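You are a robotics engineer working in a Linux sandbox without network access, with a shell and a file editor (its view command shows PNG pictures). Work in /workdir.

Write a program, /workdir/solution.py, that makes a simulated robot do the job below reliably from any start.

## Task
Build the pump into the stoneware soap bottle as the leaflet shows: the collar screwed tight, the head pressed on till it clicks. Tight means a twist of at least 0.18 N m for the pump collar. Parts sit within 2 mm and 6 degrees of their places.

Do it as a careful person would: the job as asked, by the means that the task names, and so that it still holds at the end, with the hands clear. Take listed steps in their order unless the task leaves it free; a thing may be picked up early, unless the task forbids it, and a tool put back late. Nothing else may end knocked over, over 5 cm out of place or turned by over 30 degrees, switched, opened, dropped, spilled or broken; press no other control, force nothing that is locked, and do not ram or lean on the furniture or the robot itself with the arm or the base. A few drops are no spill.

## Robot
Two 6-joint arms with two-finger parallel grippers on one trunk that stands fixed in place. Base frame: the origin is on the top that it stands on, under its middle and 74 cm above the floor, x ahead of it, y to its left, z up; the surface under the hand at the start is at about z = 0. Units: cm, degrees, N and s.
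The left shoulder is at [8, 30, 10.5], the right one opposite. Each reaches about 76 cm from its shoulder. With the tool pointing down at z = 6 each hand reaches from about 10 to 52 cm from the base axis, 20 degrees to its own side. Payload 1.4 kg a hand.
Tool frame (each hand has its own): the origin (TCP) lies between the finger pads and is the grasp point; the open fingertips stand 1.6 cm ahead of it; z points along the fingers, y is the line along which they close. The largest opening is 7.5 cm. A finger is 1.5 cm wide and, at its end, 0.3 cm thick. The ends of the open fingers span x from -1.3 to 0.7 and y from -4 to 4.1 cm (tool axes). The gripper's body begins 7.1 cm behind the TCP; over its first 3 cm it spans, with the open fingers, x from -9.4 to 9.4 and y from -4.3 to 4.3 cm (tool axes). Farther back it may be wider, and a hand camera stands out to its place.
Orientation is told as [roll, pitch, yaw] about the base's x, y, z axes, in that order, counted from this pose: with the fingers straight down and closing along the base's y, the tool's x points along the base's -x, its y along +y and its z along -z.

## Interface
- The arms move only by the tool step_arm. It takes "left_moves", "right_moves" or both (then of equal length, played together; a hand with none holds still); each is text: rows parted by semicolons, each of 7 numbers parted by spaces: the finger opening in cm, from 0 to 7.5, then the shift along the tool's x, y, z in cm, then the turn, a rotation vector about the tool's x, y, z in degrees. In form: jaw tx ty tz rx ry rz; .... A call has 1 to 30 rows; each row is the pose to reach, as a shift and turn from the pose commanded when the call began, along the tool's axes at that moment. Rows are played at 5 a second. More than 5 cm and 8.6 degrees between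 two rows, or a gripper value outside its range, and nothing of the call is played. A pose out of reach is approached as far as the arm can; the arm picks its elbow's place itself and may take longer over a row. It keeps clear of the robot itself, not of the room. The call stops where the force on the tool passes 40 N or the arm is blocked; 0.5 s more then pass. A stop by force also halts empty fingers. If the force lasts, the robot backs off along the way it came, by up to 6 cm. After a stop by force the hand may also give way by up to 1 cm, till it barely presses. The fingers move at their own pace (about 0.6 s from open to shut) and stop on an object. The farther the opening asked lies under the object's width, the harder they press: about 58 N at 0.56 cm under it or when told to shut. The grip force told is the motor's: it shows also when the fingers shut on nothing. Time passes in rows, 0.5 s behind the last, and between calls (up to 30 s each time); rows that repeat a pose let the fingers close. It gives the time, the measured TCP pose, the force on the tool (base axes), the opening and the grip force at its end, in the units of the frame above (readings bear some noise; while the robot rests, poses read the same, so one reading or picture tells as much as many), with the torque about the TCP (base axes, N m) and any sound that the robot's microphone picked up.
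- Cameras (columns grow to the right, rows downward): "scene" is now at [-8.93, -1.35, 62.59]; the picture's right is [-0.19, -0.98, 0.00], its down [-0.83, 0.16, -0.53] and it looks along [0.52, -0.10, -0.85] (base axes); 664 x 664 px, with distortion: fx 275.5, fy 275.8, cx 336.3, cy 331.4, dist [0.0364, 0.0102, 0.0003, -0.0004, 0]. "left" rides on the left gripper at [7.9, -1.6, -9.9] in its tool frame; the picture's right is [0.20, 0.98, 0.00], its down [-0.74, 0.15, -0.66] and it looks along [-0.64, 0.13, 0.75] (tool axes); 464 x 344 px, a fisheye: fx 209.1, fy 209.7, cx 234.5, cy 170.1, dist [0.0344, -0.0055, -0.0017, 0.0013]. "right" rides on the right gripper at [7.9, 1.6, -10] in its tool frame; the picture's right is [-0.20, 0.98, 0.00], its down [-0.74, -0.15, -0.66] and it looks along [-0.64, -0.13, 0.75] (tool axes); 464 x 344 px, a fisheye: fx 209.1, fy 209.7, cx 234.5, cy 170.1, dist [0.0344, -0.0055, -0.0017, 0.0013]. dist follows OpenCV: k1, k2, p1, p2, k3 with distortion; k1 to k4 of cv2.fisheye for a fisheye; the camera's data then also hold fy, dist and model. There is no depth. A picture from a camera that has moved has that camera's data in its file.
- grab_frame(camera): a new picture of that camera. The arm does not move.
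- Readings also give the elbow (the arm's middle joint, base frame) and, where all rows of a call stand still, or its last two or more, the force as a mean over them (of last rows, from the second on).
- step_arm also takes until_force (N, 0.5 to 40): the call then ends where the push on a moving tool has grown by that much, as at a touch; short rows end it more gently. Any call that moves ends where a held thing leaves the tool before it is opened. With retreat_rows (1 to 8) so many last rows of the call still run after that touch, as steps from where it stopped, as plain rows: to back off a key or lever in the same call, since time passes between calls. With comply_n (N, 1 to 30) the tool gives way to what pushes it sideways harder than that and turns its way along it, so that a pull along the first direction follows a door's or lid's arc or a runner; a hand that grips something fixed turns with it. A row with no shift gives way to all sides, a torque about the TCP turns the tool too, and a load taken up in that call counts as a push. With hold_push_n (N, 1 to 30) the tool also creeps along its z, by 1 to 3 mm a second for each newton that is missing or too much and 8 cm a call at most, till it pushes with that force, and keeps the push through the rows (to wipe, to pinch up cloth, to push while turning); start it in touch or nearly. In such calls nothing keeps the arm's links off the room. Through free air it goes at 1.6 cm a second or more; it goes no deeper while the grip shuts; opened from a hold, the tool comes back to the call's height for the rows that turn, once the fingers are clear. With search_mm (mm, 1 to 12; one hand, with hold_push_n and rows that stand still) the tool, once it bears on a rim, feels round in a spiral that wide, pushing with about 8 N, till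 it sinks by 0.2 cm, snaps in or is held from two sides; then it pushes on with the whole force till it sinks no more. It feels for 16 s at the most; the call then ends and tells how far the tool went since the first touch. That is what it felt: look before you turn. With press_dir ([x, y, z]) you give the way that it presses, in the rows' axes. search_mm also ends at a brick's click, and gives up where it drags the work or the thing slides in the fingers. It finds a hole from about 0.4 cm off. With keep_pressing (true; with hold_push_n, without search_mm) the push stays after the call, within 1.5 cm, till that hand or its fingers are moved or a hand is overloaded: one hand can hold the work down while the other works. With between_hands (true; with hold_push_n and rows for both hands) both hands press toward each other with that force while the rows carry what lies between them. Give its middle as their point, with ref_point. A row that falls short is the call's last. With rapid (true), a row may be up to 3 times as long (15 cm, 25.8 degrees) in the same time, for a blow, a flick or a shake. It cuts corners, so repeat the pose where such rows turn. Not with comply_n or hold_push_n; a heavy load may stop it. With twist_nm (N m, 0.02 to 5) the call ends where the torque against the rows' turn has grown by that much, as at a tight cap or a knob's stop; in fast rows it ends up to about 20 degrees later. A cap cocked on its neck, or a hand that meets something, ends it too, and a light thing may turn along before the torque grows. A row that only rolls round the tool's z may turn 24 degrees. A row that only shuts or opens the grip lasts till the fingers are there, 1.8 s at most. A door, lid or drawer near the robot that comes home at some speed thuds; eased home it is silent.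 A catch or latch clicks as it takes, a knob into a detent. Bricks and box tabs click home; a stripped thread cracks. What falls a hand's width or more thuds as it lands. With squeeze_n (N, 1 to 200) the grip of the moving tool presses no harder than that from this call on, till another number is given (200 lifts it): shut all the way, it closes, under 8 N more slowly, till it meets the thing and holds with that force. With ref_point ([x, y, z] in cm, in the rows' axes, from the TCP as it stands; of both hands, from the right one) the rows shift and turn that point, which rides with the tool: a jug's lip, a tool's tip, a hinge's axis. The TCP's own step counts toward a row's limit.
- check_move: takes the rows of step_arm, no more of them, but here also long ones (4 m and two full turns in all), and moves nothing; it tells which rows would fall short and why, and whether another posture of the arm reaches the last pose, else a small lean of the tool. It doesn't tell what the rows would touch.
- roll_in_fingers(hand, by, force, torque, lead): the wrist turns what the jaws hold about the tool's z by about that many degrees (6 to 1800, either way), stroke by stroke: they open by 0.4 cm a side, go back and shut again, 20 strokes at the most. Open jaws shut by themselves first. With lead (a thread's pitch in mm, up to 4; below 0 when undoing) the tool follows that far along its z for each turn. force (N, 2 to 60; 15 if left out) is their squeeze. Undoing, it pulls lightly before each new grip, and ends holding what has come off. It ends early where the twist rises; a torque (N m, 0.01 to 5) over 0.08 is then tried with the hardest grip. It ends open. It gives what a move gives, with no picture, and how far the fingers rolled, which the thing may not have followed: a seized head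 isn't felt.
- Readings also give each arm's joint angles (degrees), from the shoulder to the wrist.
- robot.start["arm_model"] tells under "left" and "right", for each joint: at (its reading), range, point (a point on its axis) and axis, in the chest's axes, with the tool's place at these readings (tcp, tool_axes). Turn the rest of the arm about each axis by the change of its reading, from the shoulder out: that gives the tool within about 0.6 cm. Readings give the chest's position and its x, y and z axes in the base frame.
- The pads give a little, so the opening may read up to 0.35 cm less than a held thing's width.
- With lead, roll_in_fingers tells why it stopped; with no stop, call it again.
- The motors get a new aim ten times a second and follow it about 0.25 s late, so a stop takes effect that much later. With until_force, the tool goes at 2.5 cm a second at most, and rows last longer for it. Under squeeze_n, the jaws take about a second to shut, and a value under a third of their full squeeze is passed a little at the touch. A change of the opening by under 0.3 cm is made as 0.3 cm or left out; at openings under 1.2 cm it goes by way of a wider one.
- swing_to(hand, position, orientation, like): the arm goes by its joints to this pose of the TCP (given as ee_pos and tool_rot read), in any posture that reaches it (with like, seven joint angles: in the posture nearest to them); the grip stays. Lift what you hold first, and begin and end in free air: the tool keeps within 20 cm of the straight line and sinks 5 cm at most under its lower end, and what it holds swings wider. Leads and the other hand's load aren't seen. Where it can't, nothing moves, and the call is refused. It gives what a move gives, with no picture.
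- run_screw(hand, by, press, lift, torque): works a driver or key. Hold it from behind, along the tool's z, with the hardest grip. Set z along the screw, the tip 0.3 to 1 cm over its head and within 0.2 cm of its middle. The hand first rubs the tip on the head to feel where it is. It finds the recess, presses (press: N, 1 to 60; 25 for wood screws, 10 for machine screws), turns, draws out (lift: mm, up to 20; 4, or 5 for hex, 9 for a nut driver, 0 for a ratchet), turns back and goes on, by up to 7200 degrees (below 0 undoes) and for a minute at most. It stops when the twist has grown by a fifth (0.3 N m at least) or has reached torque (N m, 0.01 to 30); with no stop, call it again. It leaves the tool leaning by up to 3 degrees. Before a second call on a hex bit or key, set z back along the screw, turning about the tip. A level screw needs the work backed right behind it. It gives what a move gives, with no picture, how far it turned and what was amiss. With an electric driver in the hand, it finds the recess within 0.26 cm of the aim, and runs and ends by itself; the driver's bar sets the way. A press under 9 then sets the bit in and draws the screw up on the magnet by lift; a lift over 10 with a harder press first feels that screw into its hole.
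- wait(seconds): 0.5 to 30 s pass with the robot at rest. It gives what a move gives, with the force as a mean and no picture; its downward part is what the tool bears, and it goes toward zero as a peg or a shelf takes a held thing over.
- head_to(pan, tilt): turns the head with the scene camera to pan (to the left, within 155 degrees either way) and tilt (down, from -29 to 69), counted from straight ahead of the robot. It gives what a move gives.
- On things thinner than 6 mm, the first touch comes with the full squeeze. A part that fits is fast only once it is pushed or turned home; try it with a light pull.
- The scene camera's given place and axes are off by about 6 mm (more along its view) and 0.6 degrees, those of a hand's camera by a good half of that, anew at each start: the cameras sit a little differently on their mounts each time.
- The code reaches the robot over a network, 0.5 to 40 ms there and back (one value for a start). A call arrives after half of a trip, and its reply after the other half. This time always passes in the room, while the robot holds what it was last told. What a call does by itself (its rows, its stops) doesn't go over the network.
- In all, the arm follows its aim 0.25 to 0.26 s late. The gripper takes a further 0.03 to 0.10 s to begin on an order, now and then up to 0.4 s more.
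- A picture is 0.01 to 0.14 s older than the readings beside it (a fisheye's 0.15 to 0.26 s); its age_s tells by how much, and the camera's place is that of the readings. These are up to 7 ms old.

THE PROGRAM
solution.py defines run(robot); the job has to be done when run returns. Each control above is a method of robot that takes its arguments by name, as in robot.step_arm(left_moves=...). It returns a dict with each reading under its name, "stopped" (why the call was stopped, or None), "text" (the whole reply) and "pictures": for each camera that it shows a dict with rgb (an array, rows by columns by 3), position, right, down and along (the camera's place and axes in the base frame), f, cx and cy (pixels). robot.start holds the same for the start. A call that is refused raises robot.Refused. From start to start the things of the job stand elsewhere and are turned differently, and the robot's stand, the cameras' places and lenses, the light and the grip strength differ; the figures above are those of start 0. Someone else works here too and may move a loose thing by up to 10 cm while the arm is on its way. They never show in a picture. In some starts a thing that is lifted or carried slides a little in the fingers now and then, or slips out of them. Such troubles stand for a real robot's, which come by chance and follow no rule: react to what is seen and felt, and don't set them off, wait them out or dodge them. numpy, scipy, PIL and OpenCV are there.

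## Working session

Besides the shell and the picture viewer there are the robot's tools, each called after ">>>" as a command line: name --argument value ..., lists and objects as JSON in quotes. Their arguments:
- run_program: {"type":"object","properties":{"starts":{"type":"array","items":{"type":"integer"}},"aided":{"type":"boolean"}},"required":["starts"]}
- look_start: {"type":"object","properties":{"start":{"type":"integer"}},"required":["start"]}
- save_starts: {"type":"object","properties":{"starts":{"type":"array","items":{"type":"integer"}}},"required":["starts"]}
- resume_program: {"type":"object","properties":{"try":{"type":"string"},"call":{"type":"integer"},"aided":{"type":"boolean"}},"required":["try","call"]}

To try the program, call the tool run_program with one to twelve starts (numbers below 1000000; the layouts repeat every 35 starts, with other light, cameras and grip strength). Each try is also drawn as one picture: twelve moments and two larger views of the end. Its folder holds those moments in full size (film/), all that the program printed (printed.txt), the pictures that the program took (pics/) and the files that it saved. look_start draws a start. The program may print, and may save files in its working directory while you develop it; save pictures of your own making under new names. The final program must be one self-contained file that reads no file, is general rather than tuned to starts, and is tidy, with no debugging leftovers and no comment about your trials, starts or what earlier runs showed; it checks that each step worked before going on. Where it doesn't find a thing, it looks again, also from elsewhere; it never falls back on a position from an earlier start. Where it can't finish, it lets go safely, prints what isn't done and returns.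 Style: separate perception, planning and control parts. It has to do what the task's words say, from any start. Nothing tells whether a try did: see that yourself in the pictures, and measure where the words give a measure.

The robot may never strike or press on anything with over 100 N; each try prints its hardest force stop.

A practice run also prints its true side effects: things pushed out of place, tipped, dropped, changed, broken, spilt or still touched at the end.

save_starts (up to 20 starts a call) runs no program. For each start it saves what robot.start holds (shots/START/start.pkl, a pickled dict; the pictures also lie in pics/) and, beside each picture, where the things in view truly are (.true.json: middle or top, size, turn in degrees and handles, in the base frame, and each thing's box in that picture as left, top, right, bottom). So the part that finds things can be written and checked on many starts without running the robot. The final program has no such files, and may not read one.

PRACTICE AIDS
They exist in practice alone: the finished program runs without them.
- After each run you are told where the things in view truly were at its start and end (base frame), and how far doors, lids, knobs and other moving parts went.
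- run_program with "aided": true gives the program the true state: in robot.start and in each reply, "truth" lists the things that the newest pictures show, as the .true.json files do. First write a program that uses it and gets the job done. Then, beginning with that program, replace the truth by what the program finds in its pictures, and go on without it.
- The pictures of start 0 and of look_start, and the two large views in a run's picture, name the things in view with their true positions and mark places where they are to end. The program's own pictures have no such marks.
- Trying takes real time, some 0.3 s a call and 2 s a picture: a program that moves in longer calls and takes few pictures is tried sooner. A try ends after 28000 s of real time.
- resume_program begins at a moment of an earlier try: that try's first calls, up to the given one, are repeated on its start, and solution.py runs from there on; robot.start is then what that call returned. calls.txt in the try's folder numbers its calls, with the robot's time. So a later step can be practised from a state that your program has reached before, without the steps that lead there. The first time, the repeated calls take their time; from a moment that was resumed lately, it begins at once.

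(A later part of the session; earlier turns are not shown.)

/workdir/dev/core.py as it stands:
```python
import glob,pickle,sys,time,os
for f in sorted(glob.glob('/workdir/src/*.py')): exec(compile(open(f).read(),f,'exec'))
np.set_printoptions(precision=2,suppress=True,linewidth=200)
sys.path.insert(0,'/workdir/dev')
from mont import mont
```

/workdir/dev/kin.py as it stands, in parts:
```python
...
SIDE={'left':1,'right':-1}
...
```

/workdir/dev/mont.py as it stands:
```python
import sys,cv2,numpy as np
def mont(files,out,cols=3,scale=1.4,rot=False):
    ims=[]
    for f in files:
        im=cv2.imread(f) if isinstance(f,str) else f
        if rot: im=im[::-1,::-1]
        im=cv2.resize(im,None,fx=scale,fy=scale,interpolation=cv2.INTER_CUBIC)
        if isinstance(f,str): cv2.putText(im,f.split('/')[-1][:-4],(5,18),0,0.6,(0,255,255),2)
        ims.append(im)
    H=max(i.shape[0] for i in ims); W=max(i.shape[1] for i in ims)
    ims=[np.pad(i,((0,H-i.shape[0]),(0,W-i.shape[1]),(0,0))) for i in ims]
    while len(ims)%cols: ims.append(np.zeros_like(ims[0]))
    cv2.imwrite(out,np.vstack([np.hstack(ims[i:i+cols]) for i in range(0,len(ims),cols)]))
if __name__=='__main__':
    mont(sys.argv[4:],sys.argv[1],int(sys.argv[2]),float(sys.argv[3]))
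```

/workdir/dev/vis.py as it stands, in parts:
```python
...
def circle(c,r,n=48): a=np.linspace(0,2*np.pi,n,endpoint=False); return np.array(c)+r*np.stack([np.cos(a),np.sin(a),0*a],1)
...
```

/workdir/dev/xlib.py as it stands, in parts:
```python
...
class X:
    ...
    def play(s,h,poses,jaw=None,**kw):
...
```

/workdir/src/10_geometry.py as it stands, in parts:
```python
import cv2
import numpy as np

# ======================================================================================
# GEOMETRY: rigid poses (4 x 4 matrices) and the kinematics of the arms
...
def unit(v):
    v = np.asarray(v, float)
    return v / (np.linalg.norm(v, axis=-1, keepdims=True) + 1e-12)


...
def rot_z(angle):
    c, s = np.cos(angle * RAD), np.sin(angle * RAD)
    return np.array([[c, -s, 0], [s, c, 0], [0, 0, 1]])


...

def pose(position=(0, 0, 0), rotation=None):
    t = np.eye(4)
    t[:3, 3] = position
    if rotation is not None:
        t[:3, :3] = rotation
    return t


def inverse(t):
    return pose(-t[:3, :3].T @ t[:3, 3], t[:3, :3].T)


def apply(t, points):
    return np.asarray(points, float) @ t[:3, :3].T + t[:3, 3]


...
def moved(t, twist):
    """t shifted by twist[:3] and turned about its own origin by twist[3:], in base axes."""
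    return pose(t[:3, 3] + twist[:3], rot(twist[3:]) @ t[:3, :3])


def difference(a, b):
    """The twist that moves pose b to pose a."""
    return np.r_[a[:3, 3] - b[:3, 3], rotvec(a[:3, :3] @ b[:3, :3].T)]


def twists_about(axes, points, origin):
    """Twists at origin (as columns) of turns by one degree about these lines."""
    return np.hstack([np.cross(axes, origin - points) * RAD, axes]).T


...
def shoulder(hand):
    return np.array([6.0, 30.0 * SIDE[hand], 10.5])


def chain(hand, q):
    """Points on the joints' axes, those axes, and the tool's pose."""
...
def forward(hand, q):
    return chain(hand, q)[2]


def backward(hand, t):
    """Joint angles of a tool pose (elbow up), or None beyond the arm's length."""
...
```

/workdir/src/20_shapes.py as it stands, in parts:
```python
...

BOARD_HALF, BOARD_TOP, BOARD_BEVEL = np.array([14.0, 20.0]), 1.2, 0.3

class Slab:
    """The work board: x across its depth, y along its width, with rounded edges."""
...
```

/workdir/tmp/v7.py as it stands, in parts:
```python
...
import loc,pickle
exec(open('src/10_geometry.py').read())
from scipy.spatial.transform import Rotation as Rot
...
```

View /workdir/tmp/a.png

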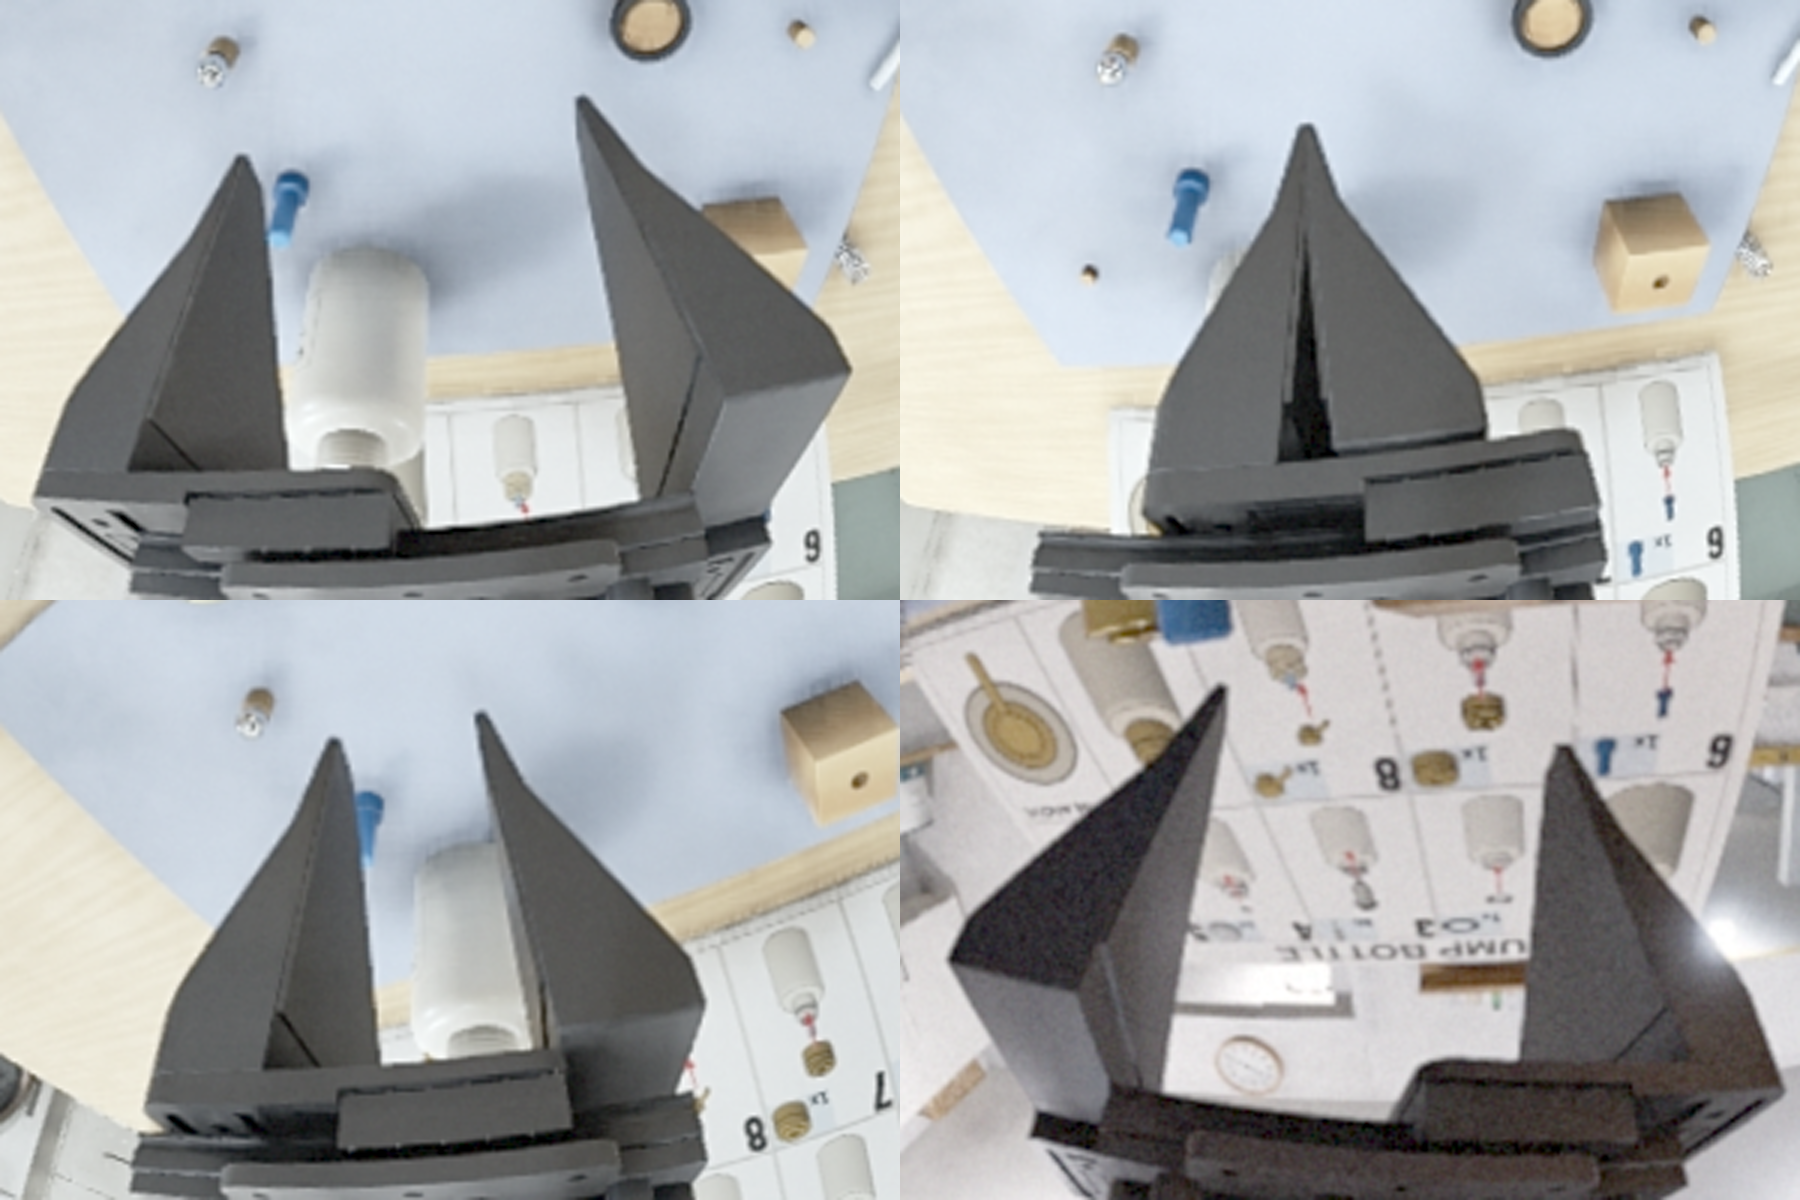

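```bash
cd /workdir && cat > src/30_vision.py <<'E'


# ======================================================================================
# PERCEPTION 1: pictures, and fitting known shapes to their edges
# ======================================================================================


def spread(shift, turn):
    """Covariance of a pose with these deviations in cm and degrees."""
    return np.diag(np.r_[np.ones(3) * shift, np.ones(3) * turn] ** 2)


class Picture:
    """A picture with its lens and the camera's pose, which is known to within `cov`."""

    def __init__(self, data):
        self.rgb = np.ascontiguousarray(data["rgb"], np.float32)
        self.focal = np.array([data["f"], data["fy"]])
        self.centre = np.array([data["cx"], data["cy"]])
        self.dist = data["dist"]
        self.fisheye = data["model"] == "fisheye"
        u, _, vt = np.linalg.svd(np.column_stack([data["right"], data["down"], data["along"]]))
        self.pose = pose(data["position"], u @ vt)
        self.cov = spread(0.8, 0.8)
        self.screens = []

    @property
    def eye(self):
        return self.pose[:3, 3]

    def _lens(self, p):
        k = self.dist
        if self.fisheye:
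            r = np.hypot(p[..., 0], p[..., 1]) + 1e-9
            t = np.arctan2(r, p[..., 2])
            return p[..., :2] * (t * np.polyval([k[3], k[2], k[1], k[0], 1], t * t) / r)[..., None]
        x, y = np.moveaxis(p[..., :2] / np.maximum(p[..., 2:], 1e-3), -1, 0)
        r2 = x * x + y * y
        gain = np.polyval([k[4], k[1], k[0], 1], r2)
        return np.stack([x * gain + 2 * k[2] * x * y + k[3] * (r2 + 2 * x * x),
                         y * gain + 2 * k[3] * x * y + k[2] * (r2 + 2 * y * y)], -1)

    def project(self, points):
        return self._lens((points - self.eye) @ self.pose[:3, :3]) * self.focal + self.centre

    def covers(self, pixels, border=3):
        inside = ((pixels > border) & (pixels < np.array(self.rgb.shape[1::-1]) - 1 - border)).all(-1)
        if self.fisheye:
            inside &= np.linalg.norm(pixels - self.centre, axis=-1) < 231 - border
        return inside

    def sees(self, points, border=3):
        """Which points are in the picture and not behind the robot's hands."""
        seen = self.covers(self.project(points), border)
        for screen in self.screens:
            seen &= ~screen.hides(self.eye, points)
        return seen

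    def sample(self, pixels, image=None):
        image = self.rgb if image is None else image
        flat = np.clip(pixels, -9, 9999).reshape(-1, 2).astype(np.float32)
        rows = np.resize(flat, (len(flat) // 1024 + 1, 1024, 2)) if len(flat) else np.zeros((1, 1, 2), np.float32)
        values = cv2.remap(image, rows, None, cv2.INTER_LINEAR, borderMode=cv2.BORDER_REPLICATE)
        return values.reshape(-1, *image.shape[2:])[:len(flat)].reshape(pixels.shape[:-1] + image.shape[2:])

    def across(self, points, normals, offsets):
        """Colours along the normals of an outline, at these offsets in pixels."""
        start = self.project(points)
        size = np.linalg.norm(points - self.eye, axis=1, keepdims=True) / self.focal[0]
        out = self.project(points + normals * size) - start
        line = start[:, None] + offsets[:, None] * out[:, None]
        side = unit(out[:, None, ::-1] * [1, -1])
        return sum(self.sample(line + k * side) for k in (-0.8, 0, 0.8)) / 3


class Thing:
    """Something of a known kind at a pose, which is known to within `cov`."""

    def __init__(self, kind, at, cov=None):
        self.kind, self.pose = kind, np.array(at, float)
        self.cov = spread(0.5, 10) if cov is None else cov

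    @property
    def position(self):
        return self.pose[:3, 3]

    @property
    def axis(self):
        return self.pose[:3, 2]

    def distance(self, points):
        local = apply(inverse(self.pose), points)
        return np.min([solid.distance(local) for solid in self.kind.solids], axis=0)

    def hides(self, eye, points, start=0.12):
        """Which points lie behind this thing as seen from eye."""
        rays = unit(eye - points)
        middle = apply(self.pose, self.kind.middle) - points
        ahead = (middle * rays).sum(-1)
        near = (np.linalg.norm(middle - ahead[..., None] * rays, axis=-1) < self.kind.radius) \
            & (ahead > -self.kind.radius)
        points, rays = points[near], rays[near]
        way = np.maximum(ahead[near] - self.kind.radius, start)
        inside = np.zeros(len(way), bool)
        for _ in range(16):
            gap = self.distance(points + way[:, None] * rays)
            inside |= gap < -0.025
            way += np.maximum(gap, 0.1)
        near[near] = inside
        return near

    def outline(self, picture, others=(), spacing=2.0):
        """The visible points of the outline in a picture, and their normals."""
        step = spacing * np.linalg.norm(picture.eye - self.position) / picture.focal[0]
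        eye = apply(inverse(self.pose), picture.eye)
        points, normals = map(np.vstack, zip(*[solid.outline(eye, step) for solid in self.kind.solids]))
        points, normals = apply(self.pose, points), normals @ self.pose[:3, :3].T
        probes = points + normals * 0.04
        seen = picture.sees(probes)
        for thing in (self, *others):
            seen[seen] = ~thing.hides(picture.eye, probes[seen])
        return points[seen], normals[seen]


def find_edges(picture, kind, points, normals, reach):
    """How many pixels farther out each point's edge really lies, and how clear it is (0 to 1)."""
    offsets = np.arange(-reach - 2.5, reach + 2.6, 0.5)
    colours = picture.across(points, normals, offsets)
    middle = offsets[5:-5]
    inner, outer = colours[:, 1:-9], colours[:, 9:-1]
    tone = np.sqrt(colours + 10)
    slope = np.linalg.norm(tone[:, 2:] - tone[:, :-2], axis=2)
    peak = slope[:, 4:-4]
    clear = peak / (peak + kind.contrast) * kind.borders(picture, inner, outer)
    clear *= (peak >= slope[:, 3:-5]) & (peak >= slope[:, 5:-3])
    best = (clear * np.exp(-0.4 * (middle / reach) ** 2)).argmax(1)
    rows = np.arange(len(points))
    window = colours[rows[:, None], best[:, None] + np.arange(2, 9)]
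    change = np.diff(window, axis=1)
    weight = np.maximum((change * unit(change[:, 2] + change[:, 3])[:, None]).sum(2), 0) ** 2 + 1e-9
    return middle[best] + weight @ np.arange(-1.25, 1.3, 0.5) / weight.sum(1), clear[rows, best]


def edge_rates(picture, points, normals, origin):
    """Pixels that each edge point moves outward for a twist of its body about origin."""
    scale = picture.focal[0] / np.linalg.norm(points - picture.eye, axis=1, keepdims=True)
    return np.hstack([normals, np.cross(points - origin, normals) * RAD]) * scale


def fit(things, pictures, reaches=(6, 4, 3, 2, 2), others=()):
    """Moves things and cameras, each within its covariance, till outlines lie on edges.
    Each thing is told its `support`: the share of its outline that was found."""
    bodies = [*things, *pictures]
    first = [body.pose for body in bodies]
    size = 6 * len(bodies)
    prior = np.zeros((size, size))
    for i, body in enumerate(bodies):
        prior[6 * i:6 * i + 6, 6 * i:6 * i + 6] = np.linalg.inv(body.cov + 1e-10 * np.eye(6))
    for reach in reaches:
        rates, offsets, clear, owner = [], [], [], []
        for i, thing in enumerate(things):
            screens = [t for t in (*things, *others) if t is not thing and t.kind.opaque]
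            for j, picture in enumerate(pictures, len(things)):
                points, normals = thing.outline(picture, screens)
                offset, clarity = find_edges(picture, thing.kind, points, normals, reach)
                rate = np.zeros((len(points), size))
                rate[:, 6 * i:6 * i + 6] = edge_rates(picture, points, normals, thing.position)
                rate[:, 6 * j:6 * j + 6] = -edge_rates(picture, points, normals, picture.eye)
                rates.append(rate), offsets.append(offset), clear.append(clarity), owner.append([i] * len(points))
        rates, offsets, clear, owner = map(np.concatenate, (rates, offsets, clear, owner))
        away = np.concatenate([difference(body.pose, start) for body, start in zip(bodies, first)])
        step, noise = np.zeros(size), max(0.5, reach / 4)
        for width in (3, 2, 1.4, 1, 1, 1):
            weight = clear ** 2 / noise ** 2 / (1 + ((offsets - rates @ step) / (width * noise)) ** 2) ** 2
            information = (rates.T * weight) @ rates + prior
            step = np.linalg.solve(information, (rates.T * weight) @ offsets - prior @ away)
        for i, body in enumerate(bodies):
            body.pose = moved(body.pose, step[6 * i:6 * i + 6])
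    cov = np.linalg.inv(information)
    found = (np.abs(offsets - rates @ step) < 0.9) & (clear > 0.3)
    for i, body in enumerate(bodies):
        body.cov = cov[6 * i:6 * i + 6, 6 * i:6 * i + 6]
    for i, thing in enumerate(things):
        thing.points = int((owner == i).sum())
        thing.support = found[owner == i].sum() / (thing.points + 3)
E
cat > tmp/col1.py <<'E'
import sys; sys.path.insert(0,'dev')
from core import *
import json
# colours of board and table, per camera and start
for s in range(0,40,3):
    S=pickle.load(open(f'shots/{s}/start.pkl','rb'))
    T={t['name']:t for t in json.load(open(f'shots/{s}/pics/000_scene.true.json'))} if isinstance(json.load(open(f'shots/{s}/pics/000_scene.true.json')),list) else {t['name']:t for t in json.load(open(f'shots/{s}/pics/000_scene.true.json'))['things']}
    B=T['blue work board'];Bp=pose([*B['centre'][:2],0],rot_z(B['yaw']+90))
    g=np.stack(np.meshgrid(np.linspace(-11,11,20),np.linspace(-17,17,30),[1.2]),-1).reshape(-1,3)
    w=np.stack(np.meshgrid(np.linspace(-19,-17,4),np.linspace(-22,22,30),[0]),-1).reshape(-1,3)
    out=[]
    for c in('scene','left','right'):
        p=Picture(S['pictures'][c])
        for pts in(g,w):
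            uv=p.project(apply(Bp,pts));v=p.sample(uv[p.covers(uv)])
            if len(v)<5: out.append('-');continue
            l=np.log(v+4);out.append('%4d %5.2f %5.2f |'%(np.median(v[:,1]),np.median(l[:,2]-l[:,0]),np.median(l[:,1]-(l[:,0]+l[:,2])/2)))
    print(s,*out)
E
python3 tmp/col1.py
```

```text
0  144  0.19 -0.03 |  176 -0.41  0.06 |  126  0.09 -0.03 | -  125  0.17 -0.04 | -
3  163  0.20 -0.04 |  178 -0.34  0.05 |  121  0.18 -0.03 | -  125  0.18 -0.04 | -
6  132  0.22 -0.02 |  164 -0.39  0.07 |   80 -0.16 -0.02 | -  136  0.20 -0.03 | -
9  160  0.18 -0.04 |  177 -0.26  0.03 |  119  0.23 -0.03 | -  149  0.16 -0.03 | -
12  129  0.14 -0.07 |  145 -0.44  0.02 |   92  0.14 -0.06 | -  129  0.25 -0.05 | -
15  167  0.16 -0.02 |  190 -0.41  0.07 |  146  0.18 -0.02 | -  176  0.18 -0.02 | -
18  140  0.19 -0.05 |  172 -0.33  0.04 |  100  0.19 -0.05 | -  151  0.21 -0.04 | -
21  144  0.24 -0.03 |  169 -0.28  0.05 |  145  0.19 -0.04 | -  139  0.28 -0.03 | -
24  144  0.11 -0.03 |  176 -0.38  0.07 |  151 -0.05 -0.02 | -  145  0.09 -0.03 | -
27  117  0.19 -0.03 |  137 -0.43  0.07 |   90  0.06 -0.05 | -  140  0.20 -0.02 | -
30  140  0.20 -0.04 |  164 -0.33  0.04 |  126  0.12 -0.02 | -  156  0.18 -0.03 | -
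33  132  0.17 -0.03 |  155 -0.41  0.05 |   83  0.19 -0.04 | -  127  0.23 -0.05 | -
36  154  0.22 -0.02 |  170 -0.26  0.05 |  138  0.21 -0.03 | -  178  0.21 -0.04 | -
39  132  0.22 -0.00 |  165 -0.33  0.09 |  142  0.22 -0.01 | -  142  0.19  0.00 | -
```

```bash
cd /workdir && cat > src/32_calibration.py <<'E'


# ======================================================================================
# PERCEPTION 2: where the hands and their cameras truly are
# ======================================================================================

CAMERA_MOUNT = {"left": pose([7.91, -1.64, -10.0], rot([-34.36, -27.96, 74.69])),
                "right": pose([7.88, 1.63, -9.92], rot([-29.50, -36.24, 96.81]))}
STIFFNESS = np.array([1.4, 1.4, 1.4, 0.17, 0.17, 0.17])  # N m a degree
PLAY_TORQUE = np.array([0.3, 0.3, 0.3, 0.1, 0.1, 0.1])  # N m that take up a joint's play


def weight_torques(hand, q):
    points, axes, tool = chain(hand, q)
    middles = np.vstack([points[0], (points[1:4] + points[2:5]) / 2, points[4], apply(tool, [-3.5, 0, -9])])
    masses = np.triu(np.tile([0, 1.47, 0.98, 0.47, 0.4, 0.7], (6, 1)))
    levers = masses @ middles - masses.sum(1, keepdims=True) * points
    return (np.cross(levers, -0.0981 * UP) * axes).sum(1)


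class Calibration:
    """Learns from pictures of the board how an arm differs from its readings: the seat of its
    base and of its camera, and each joint's offset, sag and play. `lag` is command less reading."""

    MEAN = np.r_[np.zeros(18), 0, 0.04, 0.03, 0.25, 0.25, 0.2, 0.18, 0.15, 0.1, 0.15, 0.17, 0.25]
    DEVIATION = np.r_[[0.9] * 6, [0.22] * 6, 0.6, 0.8, 0.9, 2.5, 2.5, 2.5,
                      0.01, 0.05, 0.08, 0.18, 0.18, 0.18, 0.06, 0.12, 0.1, 0.07, 0.07, 0.1]

    def __init__(self, hand):
        self.hand = hand
        self.values = self.MEAN.copy()
        self.cov = np.diag(self.DEVIATION ** 2)
        self.sightings, self.finger_sightings = [], []

    @property
    def base(self):
        return pose(shoulder(self.hand) + self.values[:3], rot(self.values[3:6])) @ pose(-shoulder(self.hand))

    @property
    def mount(self):
        return moved(CAMERA_MOUNT[self.hand], self.values[6:12])

    def _terms(self, q, lag):
        weight = weight_torques(self.hand, q)
        return np.hstack([np.eye(6), np.diag(weight), np.diag(np.tanh((weight - STIFFNESS * lag) / PLAY_TORQUE))])

    def errors(self, q, lag):
        """True joint angles less their readings."""
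        return self._terms(q, lag) @ self.values[12:]

    def tool(self, q, lag):
        return self.base @ forward(self.hand, q + self.errors(q, lag))

    def _camera(self, q, terms):
        points, axes, tool = chain(self.hand, q + terms @ self.values[12:])
        base = self.base
        points, axes, tool = apply(base, points), axes @ base[:3, :3].T, base @ tool
        camera = tool @ self.mount
        by_joint = twists_about(axes, points, camera[:3, 3])
        rates = np.hstack([np.eye(6, 3), twists_about(np.eye(3), points[:1], camera[:3, 3]),
                           np.kron(np.eye(2), tool[:3, :3]), by_joint @ terms])
        return camera, rates, by_joint @ by_joint.T * 0.06 ** 2 + spread(0.01, 0.02)

    def camera(self, q, lag):
        """The camera's pose and its covariance."""
        camera, rates, scatter = self._camera(q, self._terms(q, lag))
        return camera, rates @ self.cov @ rates.T + scatter

    @staticmethod
    def _evidence(picture, expected, cov):
        """What a fit has added to a camera's expected pose: a matrix and a vector of information."""
        before = np.linalg.inv(cov)
        return picture.pose, np.linalg.inv(picture.cov) - before, before @ difference(picture.pose, expected)

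    def learn_board(self, q, lag, picture, expected, cov):
        self.sightings.append((q, self._terms(q, lag), *self._evidence(picture, expected, cov)))
        self._solve()

    def learn_fingers(self, picture, expected, cov):
        self.finger_sightings.append(self._evidence(picture, expected, cov))
        self._solve()

    def _solve(self):
        for _ in range(3 if len(self.sightings) < 8 else 1):
            information = np.diag(self.DEVIATION ** -2.0)
            pull = information @ (self.MEAN - self.values)
            for seen, matrix, vector in self.finger_sightings:
                share = 1 / len(self.finger_sightings)
                information[6:12, 6:12] += share * matrix
                pull[6:12] += share * (vector - matrix @ difference(self.mount, seen))
            for q, terms, seen, matrix, vector in self.sightings:
                camera, rates, scatter = self._camera(q, terms)
                soften = np.linalg.inv(np.eye(6) + matrix @ scatter)
                force = soften @ (vector - matrix @ difference(camera, seen))
                trust = 1 if len(self.sightings) < 8 else 1 / (1 + force @ scatter @ force / 15)
                information += trust * rates.T @ soften @ matrix @ rates
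                pull += trust * rates.T @ force
            self.cov = np.linalg.inv(information)
            self.values = self.values + self.cov @ pull
E
cat > src/31_kinds.py <<'E'


def soft(value, width):
    """0 well below zero, 1 well above it."""
    return 0.5 + 0.5 * np.tanh(value / width)


def blueness(rgb):
    return np.log((rgb[..., 2] + 8) / (rgb[..., 0] + 8))


def board_borders(picture, inner, outer):
    return (soft(blueness(inner) + 0.03, 0.06) * soft(-0.08 - blueness(outer), 0.06)
            * soft(blueness(inner) - blueness(outer) - 0.25, 0.08)
            * soft(np.minimum(inner.max(-1), outer.max(-1)) - 50, 10))


class Kind:
    """What is known of a thing: its solids, and how its edges look."""

    def __init__(self, name, solids, middle, radius, borders, contrast=0.3, opaque=True):
        self.name, self.solids, self.borders = name, solids, borders
        self.middle, self.radius, self.contrast, self.opaque = np.array(middle, float), radius, contrast, opaque


BOARD = Kind("board", [Slab()], [0, 0, 0.6], 24.5, board_borders, 0.2)
E
cat >> dev/core.py <<'E'
from scipy.spatial.transform import Rotation as _Rot
def old_frames(path):
    L=pickle.load(open(path,'rb'));out=[];T={}
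    for n,kw,d in L:
        for t in d.get('truth',[]): T[t['name']]=t
        if n=='grab_frame':
            h=kw['camera'];p=Picture(d['pictures'][h]);p.hand=h;p.truth=dict(T);p.tag=d.get('tag');s=d['state']
            p.qs={a:backward(a,pose(s[a+'_ee_pos'],_Rot.from_euler('xyz',s[a+'_tool_rot'],degrees=True).as_matrix()@TOOL_DOWN)) for a in SIDE}
            p.lags={a:backward(a,pose(*d['cmd'][a]))-p.qs[a] for a in SIDE};p.gaps={a:s[a+'_finger_gap'] for a in SIDE}
            out.append(p)
    return out
def true_board(T):
    B=T['blue work board'];return Thing(BOARD,pose([*B['centre'][:2],0],rot_z(B['yaw']+90)),spread(0,0))
def dots(im,uv,s,col=(0,255,0),r=10):
    for u in uv:
        if np.abs(u).max()<5000: cv2.circle(im,tuple(np.round(((u+.5)*s-.5)*16).astype(int)),r,col,-1,cv2.LINE_AA,4)
def big(p,s,gamma=1.): return cv2.resize((255*(p.rgb[...,::-1]/255)**gamma).astype(np.uint8),None,fx=s,fy=s,interpolation=cv2.INTER_CUBIC)
def rect(p,tgt,half,px=400,up=(0,0,1.),plane=None,gamma=1.):
    d=unit(np.array(tgt)-p.eye)
    if plane is None: r=unit(np.cross(d,up));u=np.cross(r,d)
    else: r,u=map(np.array,plane)
    s=(np.arange(px)+.5)/px*2-1
    uv=p.project(tgt+half*(s[None,:,None]*r-s[:,None,None]*u)).astype(np.float32)
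    im=cv2.remap((255*(p.rgb[...,::-1]/255)**gamma).astype(np.uint8),uv[...,0],uv[...,1],cv2.INTER_CUBIC)
    n=np.cross(r,u)
    def to(X):
        v=X-p.eye;Y=p.eye+v*(((tgt-p.eye)@n)/(v@n))[:,None]-tgt
        return (np.stack([Y@r,-Y@u],1)/half+1)/2*px-.5
    return im,to
E
cat > tmp/t1.py <<'E'
import sys; sys.path.insert(0,'dev')
from core import *
def calibrate(F,verbose=False):
    board=true_board(F[0].truth);C={h:Calibration(h) for h in SIDE};E=[]
    for p in F:
        if p.hand=='scene': continue
        h=p.hand;c=C[h];p.pose,p.cov=e,cov=c.camera(p.qs[h],p.lags[h])
        unc=np.sqrt(np.trace(cov[3:,3:])+np.trace(cov[:3,:3])*4)*3.6
        fit([board],[p],(30,15,8,4,2,2) if unc>5 else (8,4,2,2) if unc>2 else (3,2))
        board.cov=spread(0,0)
        d=difference(p.pose,e)
        if verbose: print(h,'%.1f'%unc,board.points,'%.2f'%board.support,d)
        if board.support*board.points>20: c.learn_board(p.qs[h],p.lags[h],p,e,cov)
        if len(c.sightings)>12:E.append(d)
    if E: print(1.48*np.median(np.abs(E),0))
    return C
if __name__=='__main__':
  for s in(12,25,31):
    t=time.time();F=old_frames(f'runs/006_start{s}/log.pkl');C=calibrate(F,s==0)
    for h in SIDE: print(C[h].values,len(C[h].sightings))
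    print(time.time()-t)
E
python3 tmp/t1.py
```

```text
[0.03 0.04 0.03 0.08 0.12 0.11]
[ 1.1  -0.37 -0.58 -0.38 -1.02 -0.25  0.39 -0.34 -0.01 -0.25  0.14  0.05 -0.11  0.23 -0.25  2.9   3.1  -1.05  0.    0.03  0.05  0.37  0.32  0.23  0.15  0.16 -0.08  0.2   0.21  0.21] 42
[-0.45  0.28 -0.29  0.25 -1.02  0.49  0.1   0.13  0.   -0.1  -0.24 -0.05  0.22  0.1  -0.31 -0.82 -2.18 -2.89  0.    0.02  0.02  0.14  0.35  0.23  0.14  0.41  0.1   0.06  0.14  0.17] 41
1.4216396808624268
[0.03 0.02 0.03 0.07 0.08 0.06]
[-0.94  0.21 -0.14 -0.01 -1.13  0.75 -0.13 -0.02 -0.19 -0.16 -0.12  0.    0.33  0.57 -0.22 -1.8  -2.58 -0.54  0.    0.01  0.03  0.08  0.37  0.19  0.23  0.17  0.1   0.08  0.19  0.19] 42
[ 0.24 -0.05 -0.55 -0.08 -1.21  0.54  0.06 -0.2  -0.17  0.27 -0.04  0.05  0.24  0.29 -1.    0.78 -1.65  0.19  0.    0.03  0.07  0.33  0.17  0.18  0.18  0.22  0.09  0.03  0.17  0.15] 42
1.4336583614349365
[0.02 0.01 0.02 0.04 0.06 0.04]
[ 0.38  0.19 -0.65 -0.22 -1.01  0.07  0.29  0.12 -0.22 -0.17 -0.12 -0.04  0.03  0.17 -0.83  1.59 -0.59 -0.32  0.    0.03  0.05  0.26  0.25  0.16  0.18  0.16  0.09  0.1   0.19  0.15] 39
[ 0.52  0.1  -0.29 -0.05 -0.92  0.27  0.2  -0.11 -0.19 -0.02 -0.09  0.01  0.12  0.24 -0.22  1.55 -0.76 -2.1   0.    0.02 -0.    0.28  0.21  0.19  0.17  0.15  0.1   0.19  0.2   0.16] 40
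1.2853543758392334
```

```bash
cd /workdir && cat > tmp/f2.py <<'E'
import sys; sys.path.insert(0,'dev');sys.path.insert(0,'tmp')
from t1 import *
F=old_frames('runs/008_start31/log.pkl');C=calibrate(old_frames('runs/006_start31/log.pkl')+F)
F=[p for p in F if p.hand!='scene']
ims=[]
for i,y in[(3,3.75),(4,3.75),(8,0),(12,1.5),(5,3.75),(15,1.5)]:
    p=F[i];T=C['right'].tool(p.qs['right'],p.lags['right']);p.pose=inverse(T)@p.pose
    y*=np.sign(p.eye[1]);print(p.eye)
    half=8 if i!=5 and i!=15 else 16;c=np.array([-3,y,-4. if half==8 else -12]);px=640
    im,to=rect(p,c,half,px,plane=([1,0,0],[0,0,-1]),gamma=.5)
    for k in range(-30,30,1 if half==8 else 2):
        for a,b in[([k,y,-40],[k,y,30]),([-30,y,k],[30,y,k])]:
            uv=to(np.array([a,b],float)).astype(int);o=im.copy();cv2.line(o,tuple(uv[0]),tuple(uv[1]),(0,0,255) if k==0 else (0,255,255) if k%5==0 else (0,255,0),1);im=cv2.addWeighted(o,.5,im,.5,0)
    ims.append(im)
mont(ims,'tmp/a.png',3,1)
E
python3 tmp/f2.py
```

```text
[0.02 0.01 0.02 0.05 0.05 0.03]
[-1.32 16.07 -0.97]
[-1.31 20.05 -1.44]
[-1.23 27.05 -8.53]
[-1.16 26.82 -8.81]
[-1.51 26.93 -9.09]
[ 8.01 25.72 -8.45]
```

View /workdir/tmp/a.png

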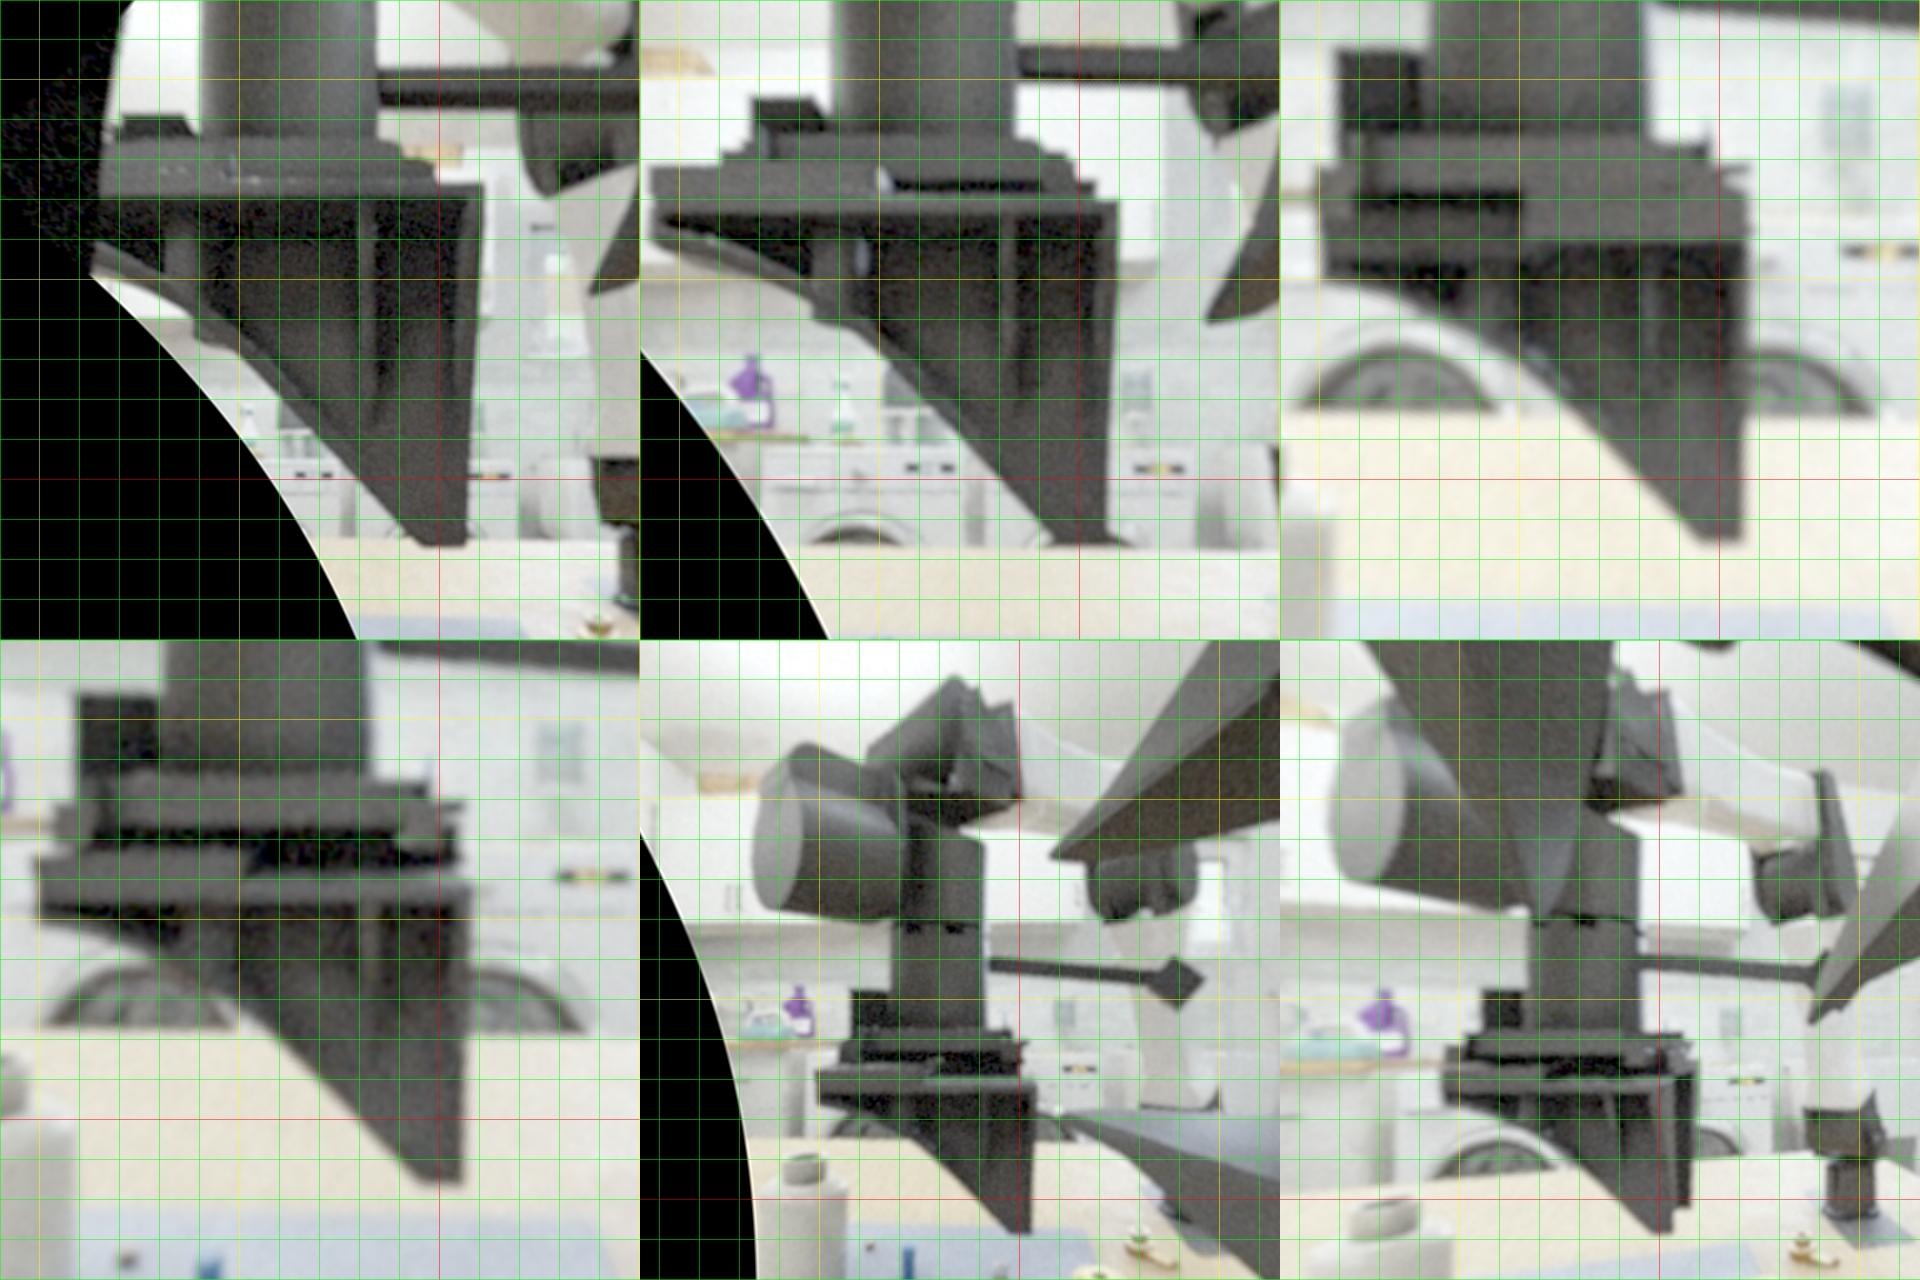

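```bash
cd /workdir && python3 - <<'E'
s=open('src/20_shapes.py').read()
s=s.replace('''BOARD_HALF, BOARD_TOP''','''class Hull:
    """The convex solid round some corners."""

    def __init__(self, corners):
        self.corners = np.array(corners, float)
        hull = ConvexHull(self.corners)
        self.planes = np.unique(hull.equations.round(6), axis=0)
        self.edges = [(self.corners[np.delete(hull.simplices[i], k)], hull.equations[[i, j]])
                      for i, row in enumerate(hull.neighbors) for k, j in enumerate(row) if i < j]

    def distance(self, points):
        return (points @ self.planes[:, :3].T + self.planes[:, 3]).max(-1)

    def outline(self, eye, step):
        points, normals = [np.zeros((0, 3))], [np.zeros((0, 3))]
        for (start, end), planes in self.edges:
            a, b = planes[:, :3] @ eye + planes[:, 3]
            if a * b < 0:
                count = max(1, int(np.linalg.norm(end - start) / step))
                points.append(start + (np.arange(count)[:, None] + 0.5) / count * (end - start))
                normals.append(np.tile(unit(abs(b) * planes[0, :3] + abs(a) * planes[1, :3]), (count, 1)))
        return np.vstack(points), np.vstack(normals)


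def loft(*sections):
    """The hull of rectangles, each given as (z, low x, high x, low y, high y)."""
    return Hull([(x, y, z) for z, x0, x1, y0, y1 in sections for x in (x0, x1) for y in (y0, y1)])


BOARD_HALF, BOARD_TOP''',1)
open('src/20_shapes.py','w').write(s)
s=open('src/10_geometry.py').read()
s=s.replace("import numpy as np\n","import numpy as np\nfrom scipy.spatial import ConvexHull\n",1)
open('src/10_geometry.py','w').write(s)
s=open('src/32_calibration.py').read()
s=s.replace("MEAN = np.r_[np.zeros(18),","MEAN = np.r_[0, 0, -0.35, 0, -0.9, np.zeros(13),")
open('src/32_calibration.py','w').write(s)
E
cat > tmp/f3.py <<'E'
import sys; sys.path.insert(0,'dev');sys.path.insert(0,'tmp')
from t1 import *
def dark_borders(p,i,o): return soft(o.max(-1)/(i.max(-1)+10)-1.35,.15)*soft(120-i.max(-1),15)
def model(v,gap):
    zt,xb,xf,t0,z1,i1,o1,z2,i2,o2,sb,sf,y0=v
    S=[(zt,xb,xf,y0,t0),(z1,xb+sb*(z1-zt),xf+sf*(z1-zt),i1,o1),(z2,xb+sb*(z2-zt),xf+sf*(z2-zt),i2,o2)]
    H=[]
    for s in(1,-1):
        Q=[(z,a,b,s*(c+gap/2),s*(d+gap/2)) for z,a,b,c,d in S];H+=[loft(*Q[:2]),loft(*Q[1:])]
    return Thing(Kind('f',H,[0,0,0],12,dark_borders),np.eye(4),spread(0,0))
P=[]
for s in(12,25,31):
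    F=old_frames(f'runs/006_start{s}/log.pkl')
    if s==31: F+=old_frames('runs/008_start31/log.pkl')
    C=calibrate(F)
    for h in SIDE:
        G=[p for p in F if p.hand==h]
        for p in G[3::8]+[p for p in G if p.gaps[h]<7]*2:
            p.pose=C[h].mount;p.gap=p.gaps[h];p.s=(s,h);P.append(p)
v=np.array([1.6,-.55,.65,.2,-.3,.1,.75,-4.,.35,2.2,1,0,0]);keys=sorted({p.s for p in P});M={k:np.zeros(6) for k in keys}
base={k:[p.pose for p in P if p.s==k][0] for k in keys}
sv=np.array([.03,.05,.03,1,1,1,1,1e-3,1,1,.03,.01,.02]);v0=v.copy()
for it,reach in enumerate((6,5,4,3,2,2,2,2)):
    N=len(v)+6*len(keys);H=np.diag(np.r_[1/sv**2,np.tile([1/.08**2]*3+[1/.2**2]*3,len(keys))]);g=-H@np.r_[v-v0,np.concatenate([M[k] for k in keys])];E=[]
    for p in P:
        p.pose=moved(base[p.s],M[p.s]);t=model(v,p.gap);X,Nn=t.outline(p);k=X[:,2]>-3.5;X,Nn=X[k],Nn[k]
        off,cl=find_edges(p,t.kind,X,Nn,reach);p.dbg=X,Nn,off,cl
        J=np.zeros((len(X),N));sc=p.focal[0]/np.linalg.norm(X-p.eye,axis=1)
        for a in range(len(v)):
            w=v.copy();w[a]+=1e-3;X2=model(w,p.gap).outline(p)[0]
            i=np.linalg.norm(X[:,None]-X2,axis=2).argmin(1);d=X2[i]-X;J[:,a]=np.where(np.linalg.norm(d,axis=1)<.01,(d*Nn).sum(1)*sc/1e-3,0)
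        j=len(v)+6*keys.index(p.s);J[:,j:j+6]=-edge_rates(p,X,Nn,p.eye)
        w=cl**2/(1+(off/(reach/3))**2)**2/4;H+=(J.T*w)@J;g+=(J.T*w)@off;E+=list(off[cl>.5])
    d=np.linalg.solve(H,g);v+=d[:len(v)]
    for i,k in enumerate(keys):M[k]+=d[len(v)+6*i:][:6]
    print(v,1.48*np.median(np.abs(E)))
for k in keys:print(k,M[k])
ims=[]
for p in [P[0],P[7]]+[p for p in P if p.gap<1][:1]+[p for p in P if 1<p.gap<7][:1]:
    im=big(p,4,.6);dots(im,p.project(p.dbg[0]),4,r=14);ims.append(im[450:1000,450:1400])
mont(ims,'tmp/a.png',2,1)
E
time python3 tmp/f3.py
```

```text
[0.04 0.04 0.03 0.08 0.12 0.12]
[0.03 0.02 0.03 0.07 0.08 0.06]
[0.02 0.01 0.02 0.05 0.06 0.03]
[ 1.54 -0.45  0.63  0.29 -0.18  0.06  0.58 -4.    0.36  1.91  0.96  0.    0.02] 1.83292432812666
[ 1.54 -0.43  0.62  0.31 -0.15  0.03  0.55 -4.    0.29  1.89  0.91  0.    0.02] 0.42164122628772827
[ 1.53 -0.42  0.61  0.32 -0.14  0.02  0.54 -4.    0.28  1.87  0.9   0.    0.02] 0.3505779423488589
[ 1.53 -0.43  0.61  0.32 -0.12  0.03  0.53 -4.    0.28  1.88  0.9   0.    0.02] 0.33455016387788816
[ 1.54 -0.44  0.62  0.32 -0.11  0.03  0.54 -4.    0.28  1.88  0.9   0.    0.02] 0.31603980683191196
[ 1.54 -0.44  0.62  0.32 -0.1   0.03  0.54 -4.    0.29  1.88  0.91  0.    0.02] 0.3163734457551262
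[ 1.54 -0.44  0.62  0.32 -0.1   0.03  0.54 -4.    0.29  1.89  0.91  0.    0.02] 0.31825232931224806
[ 1.54 -0.44  0.62  0.32 -0.09  0.03  0.55 -4.    0.29  1.88  0.91  0.    0.02] 0.315502978567325
(12, 'left') [ 0.01  0.03  0.03  0.05  0.02 -0.12]
(12, 'right') [-0.02 -0.03  0.12  0.14  0.13 -0.14]
(25, 'left') [-0.03  0.02  0.1  -0.01  0.06 -0.02]
(25, 'right') [-0.06  0.    0.09 -0.08  0.05  0.02]
(31, 'left') [ 0.03  0.    0.11 -0.    0.15 -0.02]
(31, 'right') [ 0.03  0.   -0.    0.02 -0.02 -0.02]
real	0m45.674s
user	0m43.142s
sys	0m0.681s
```

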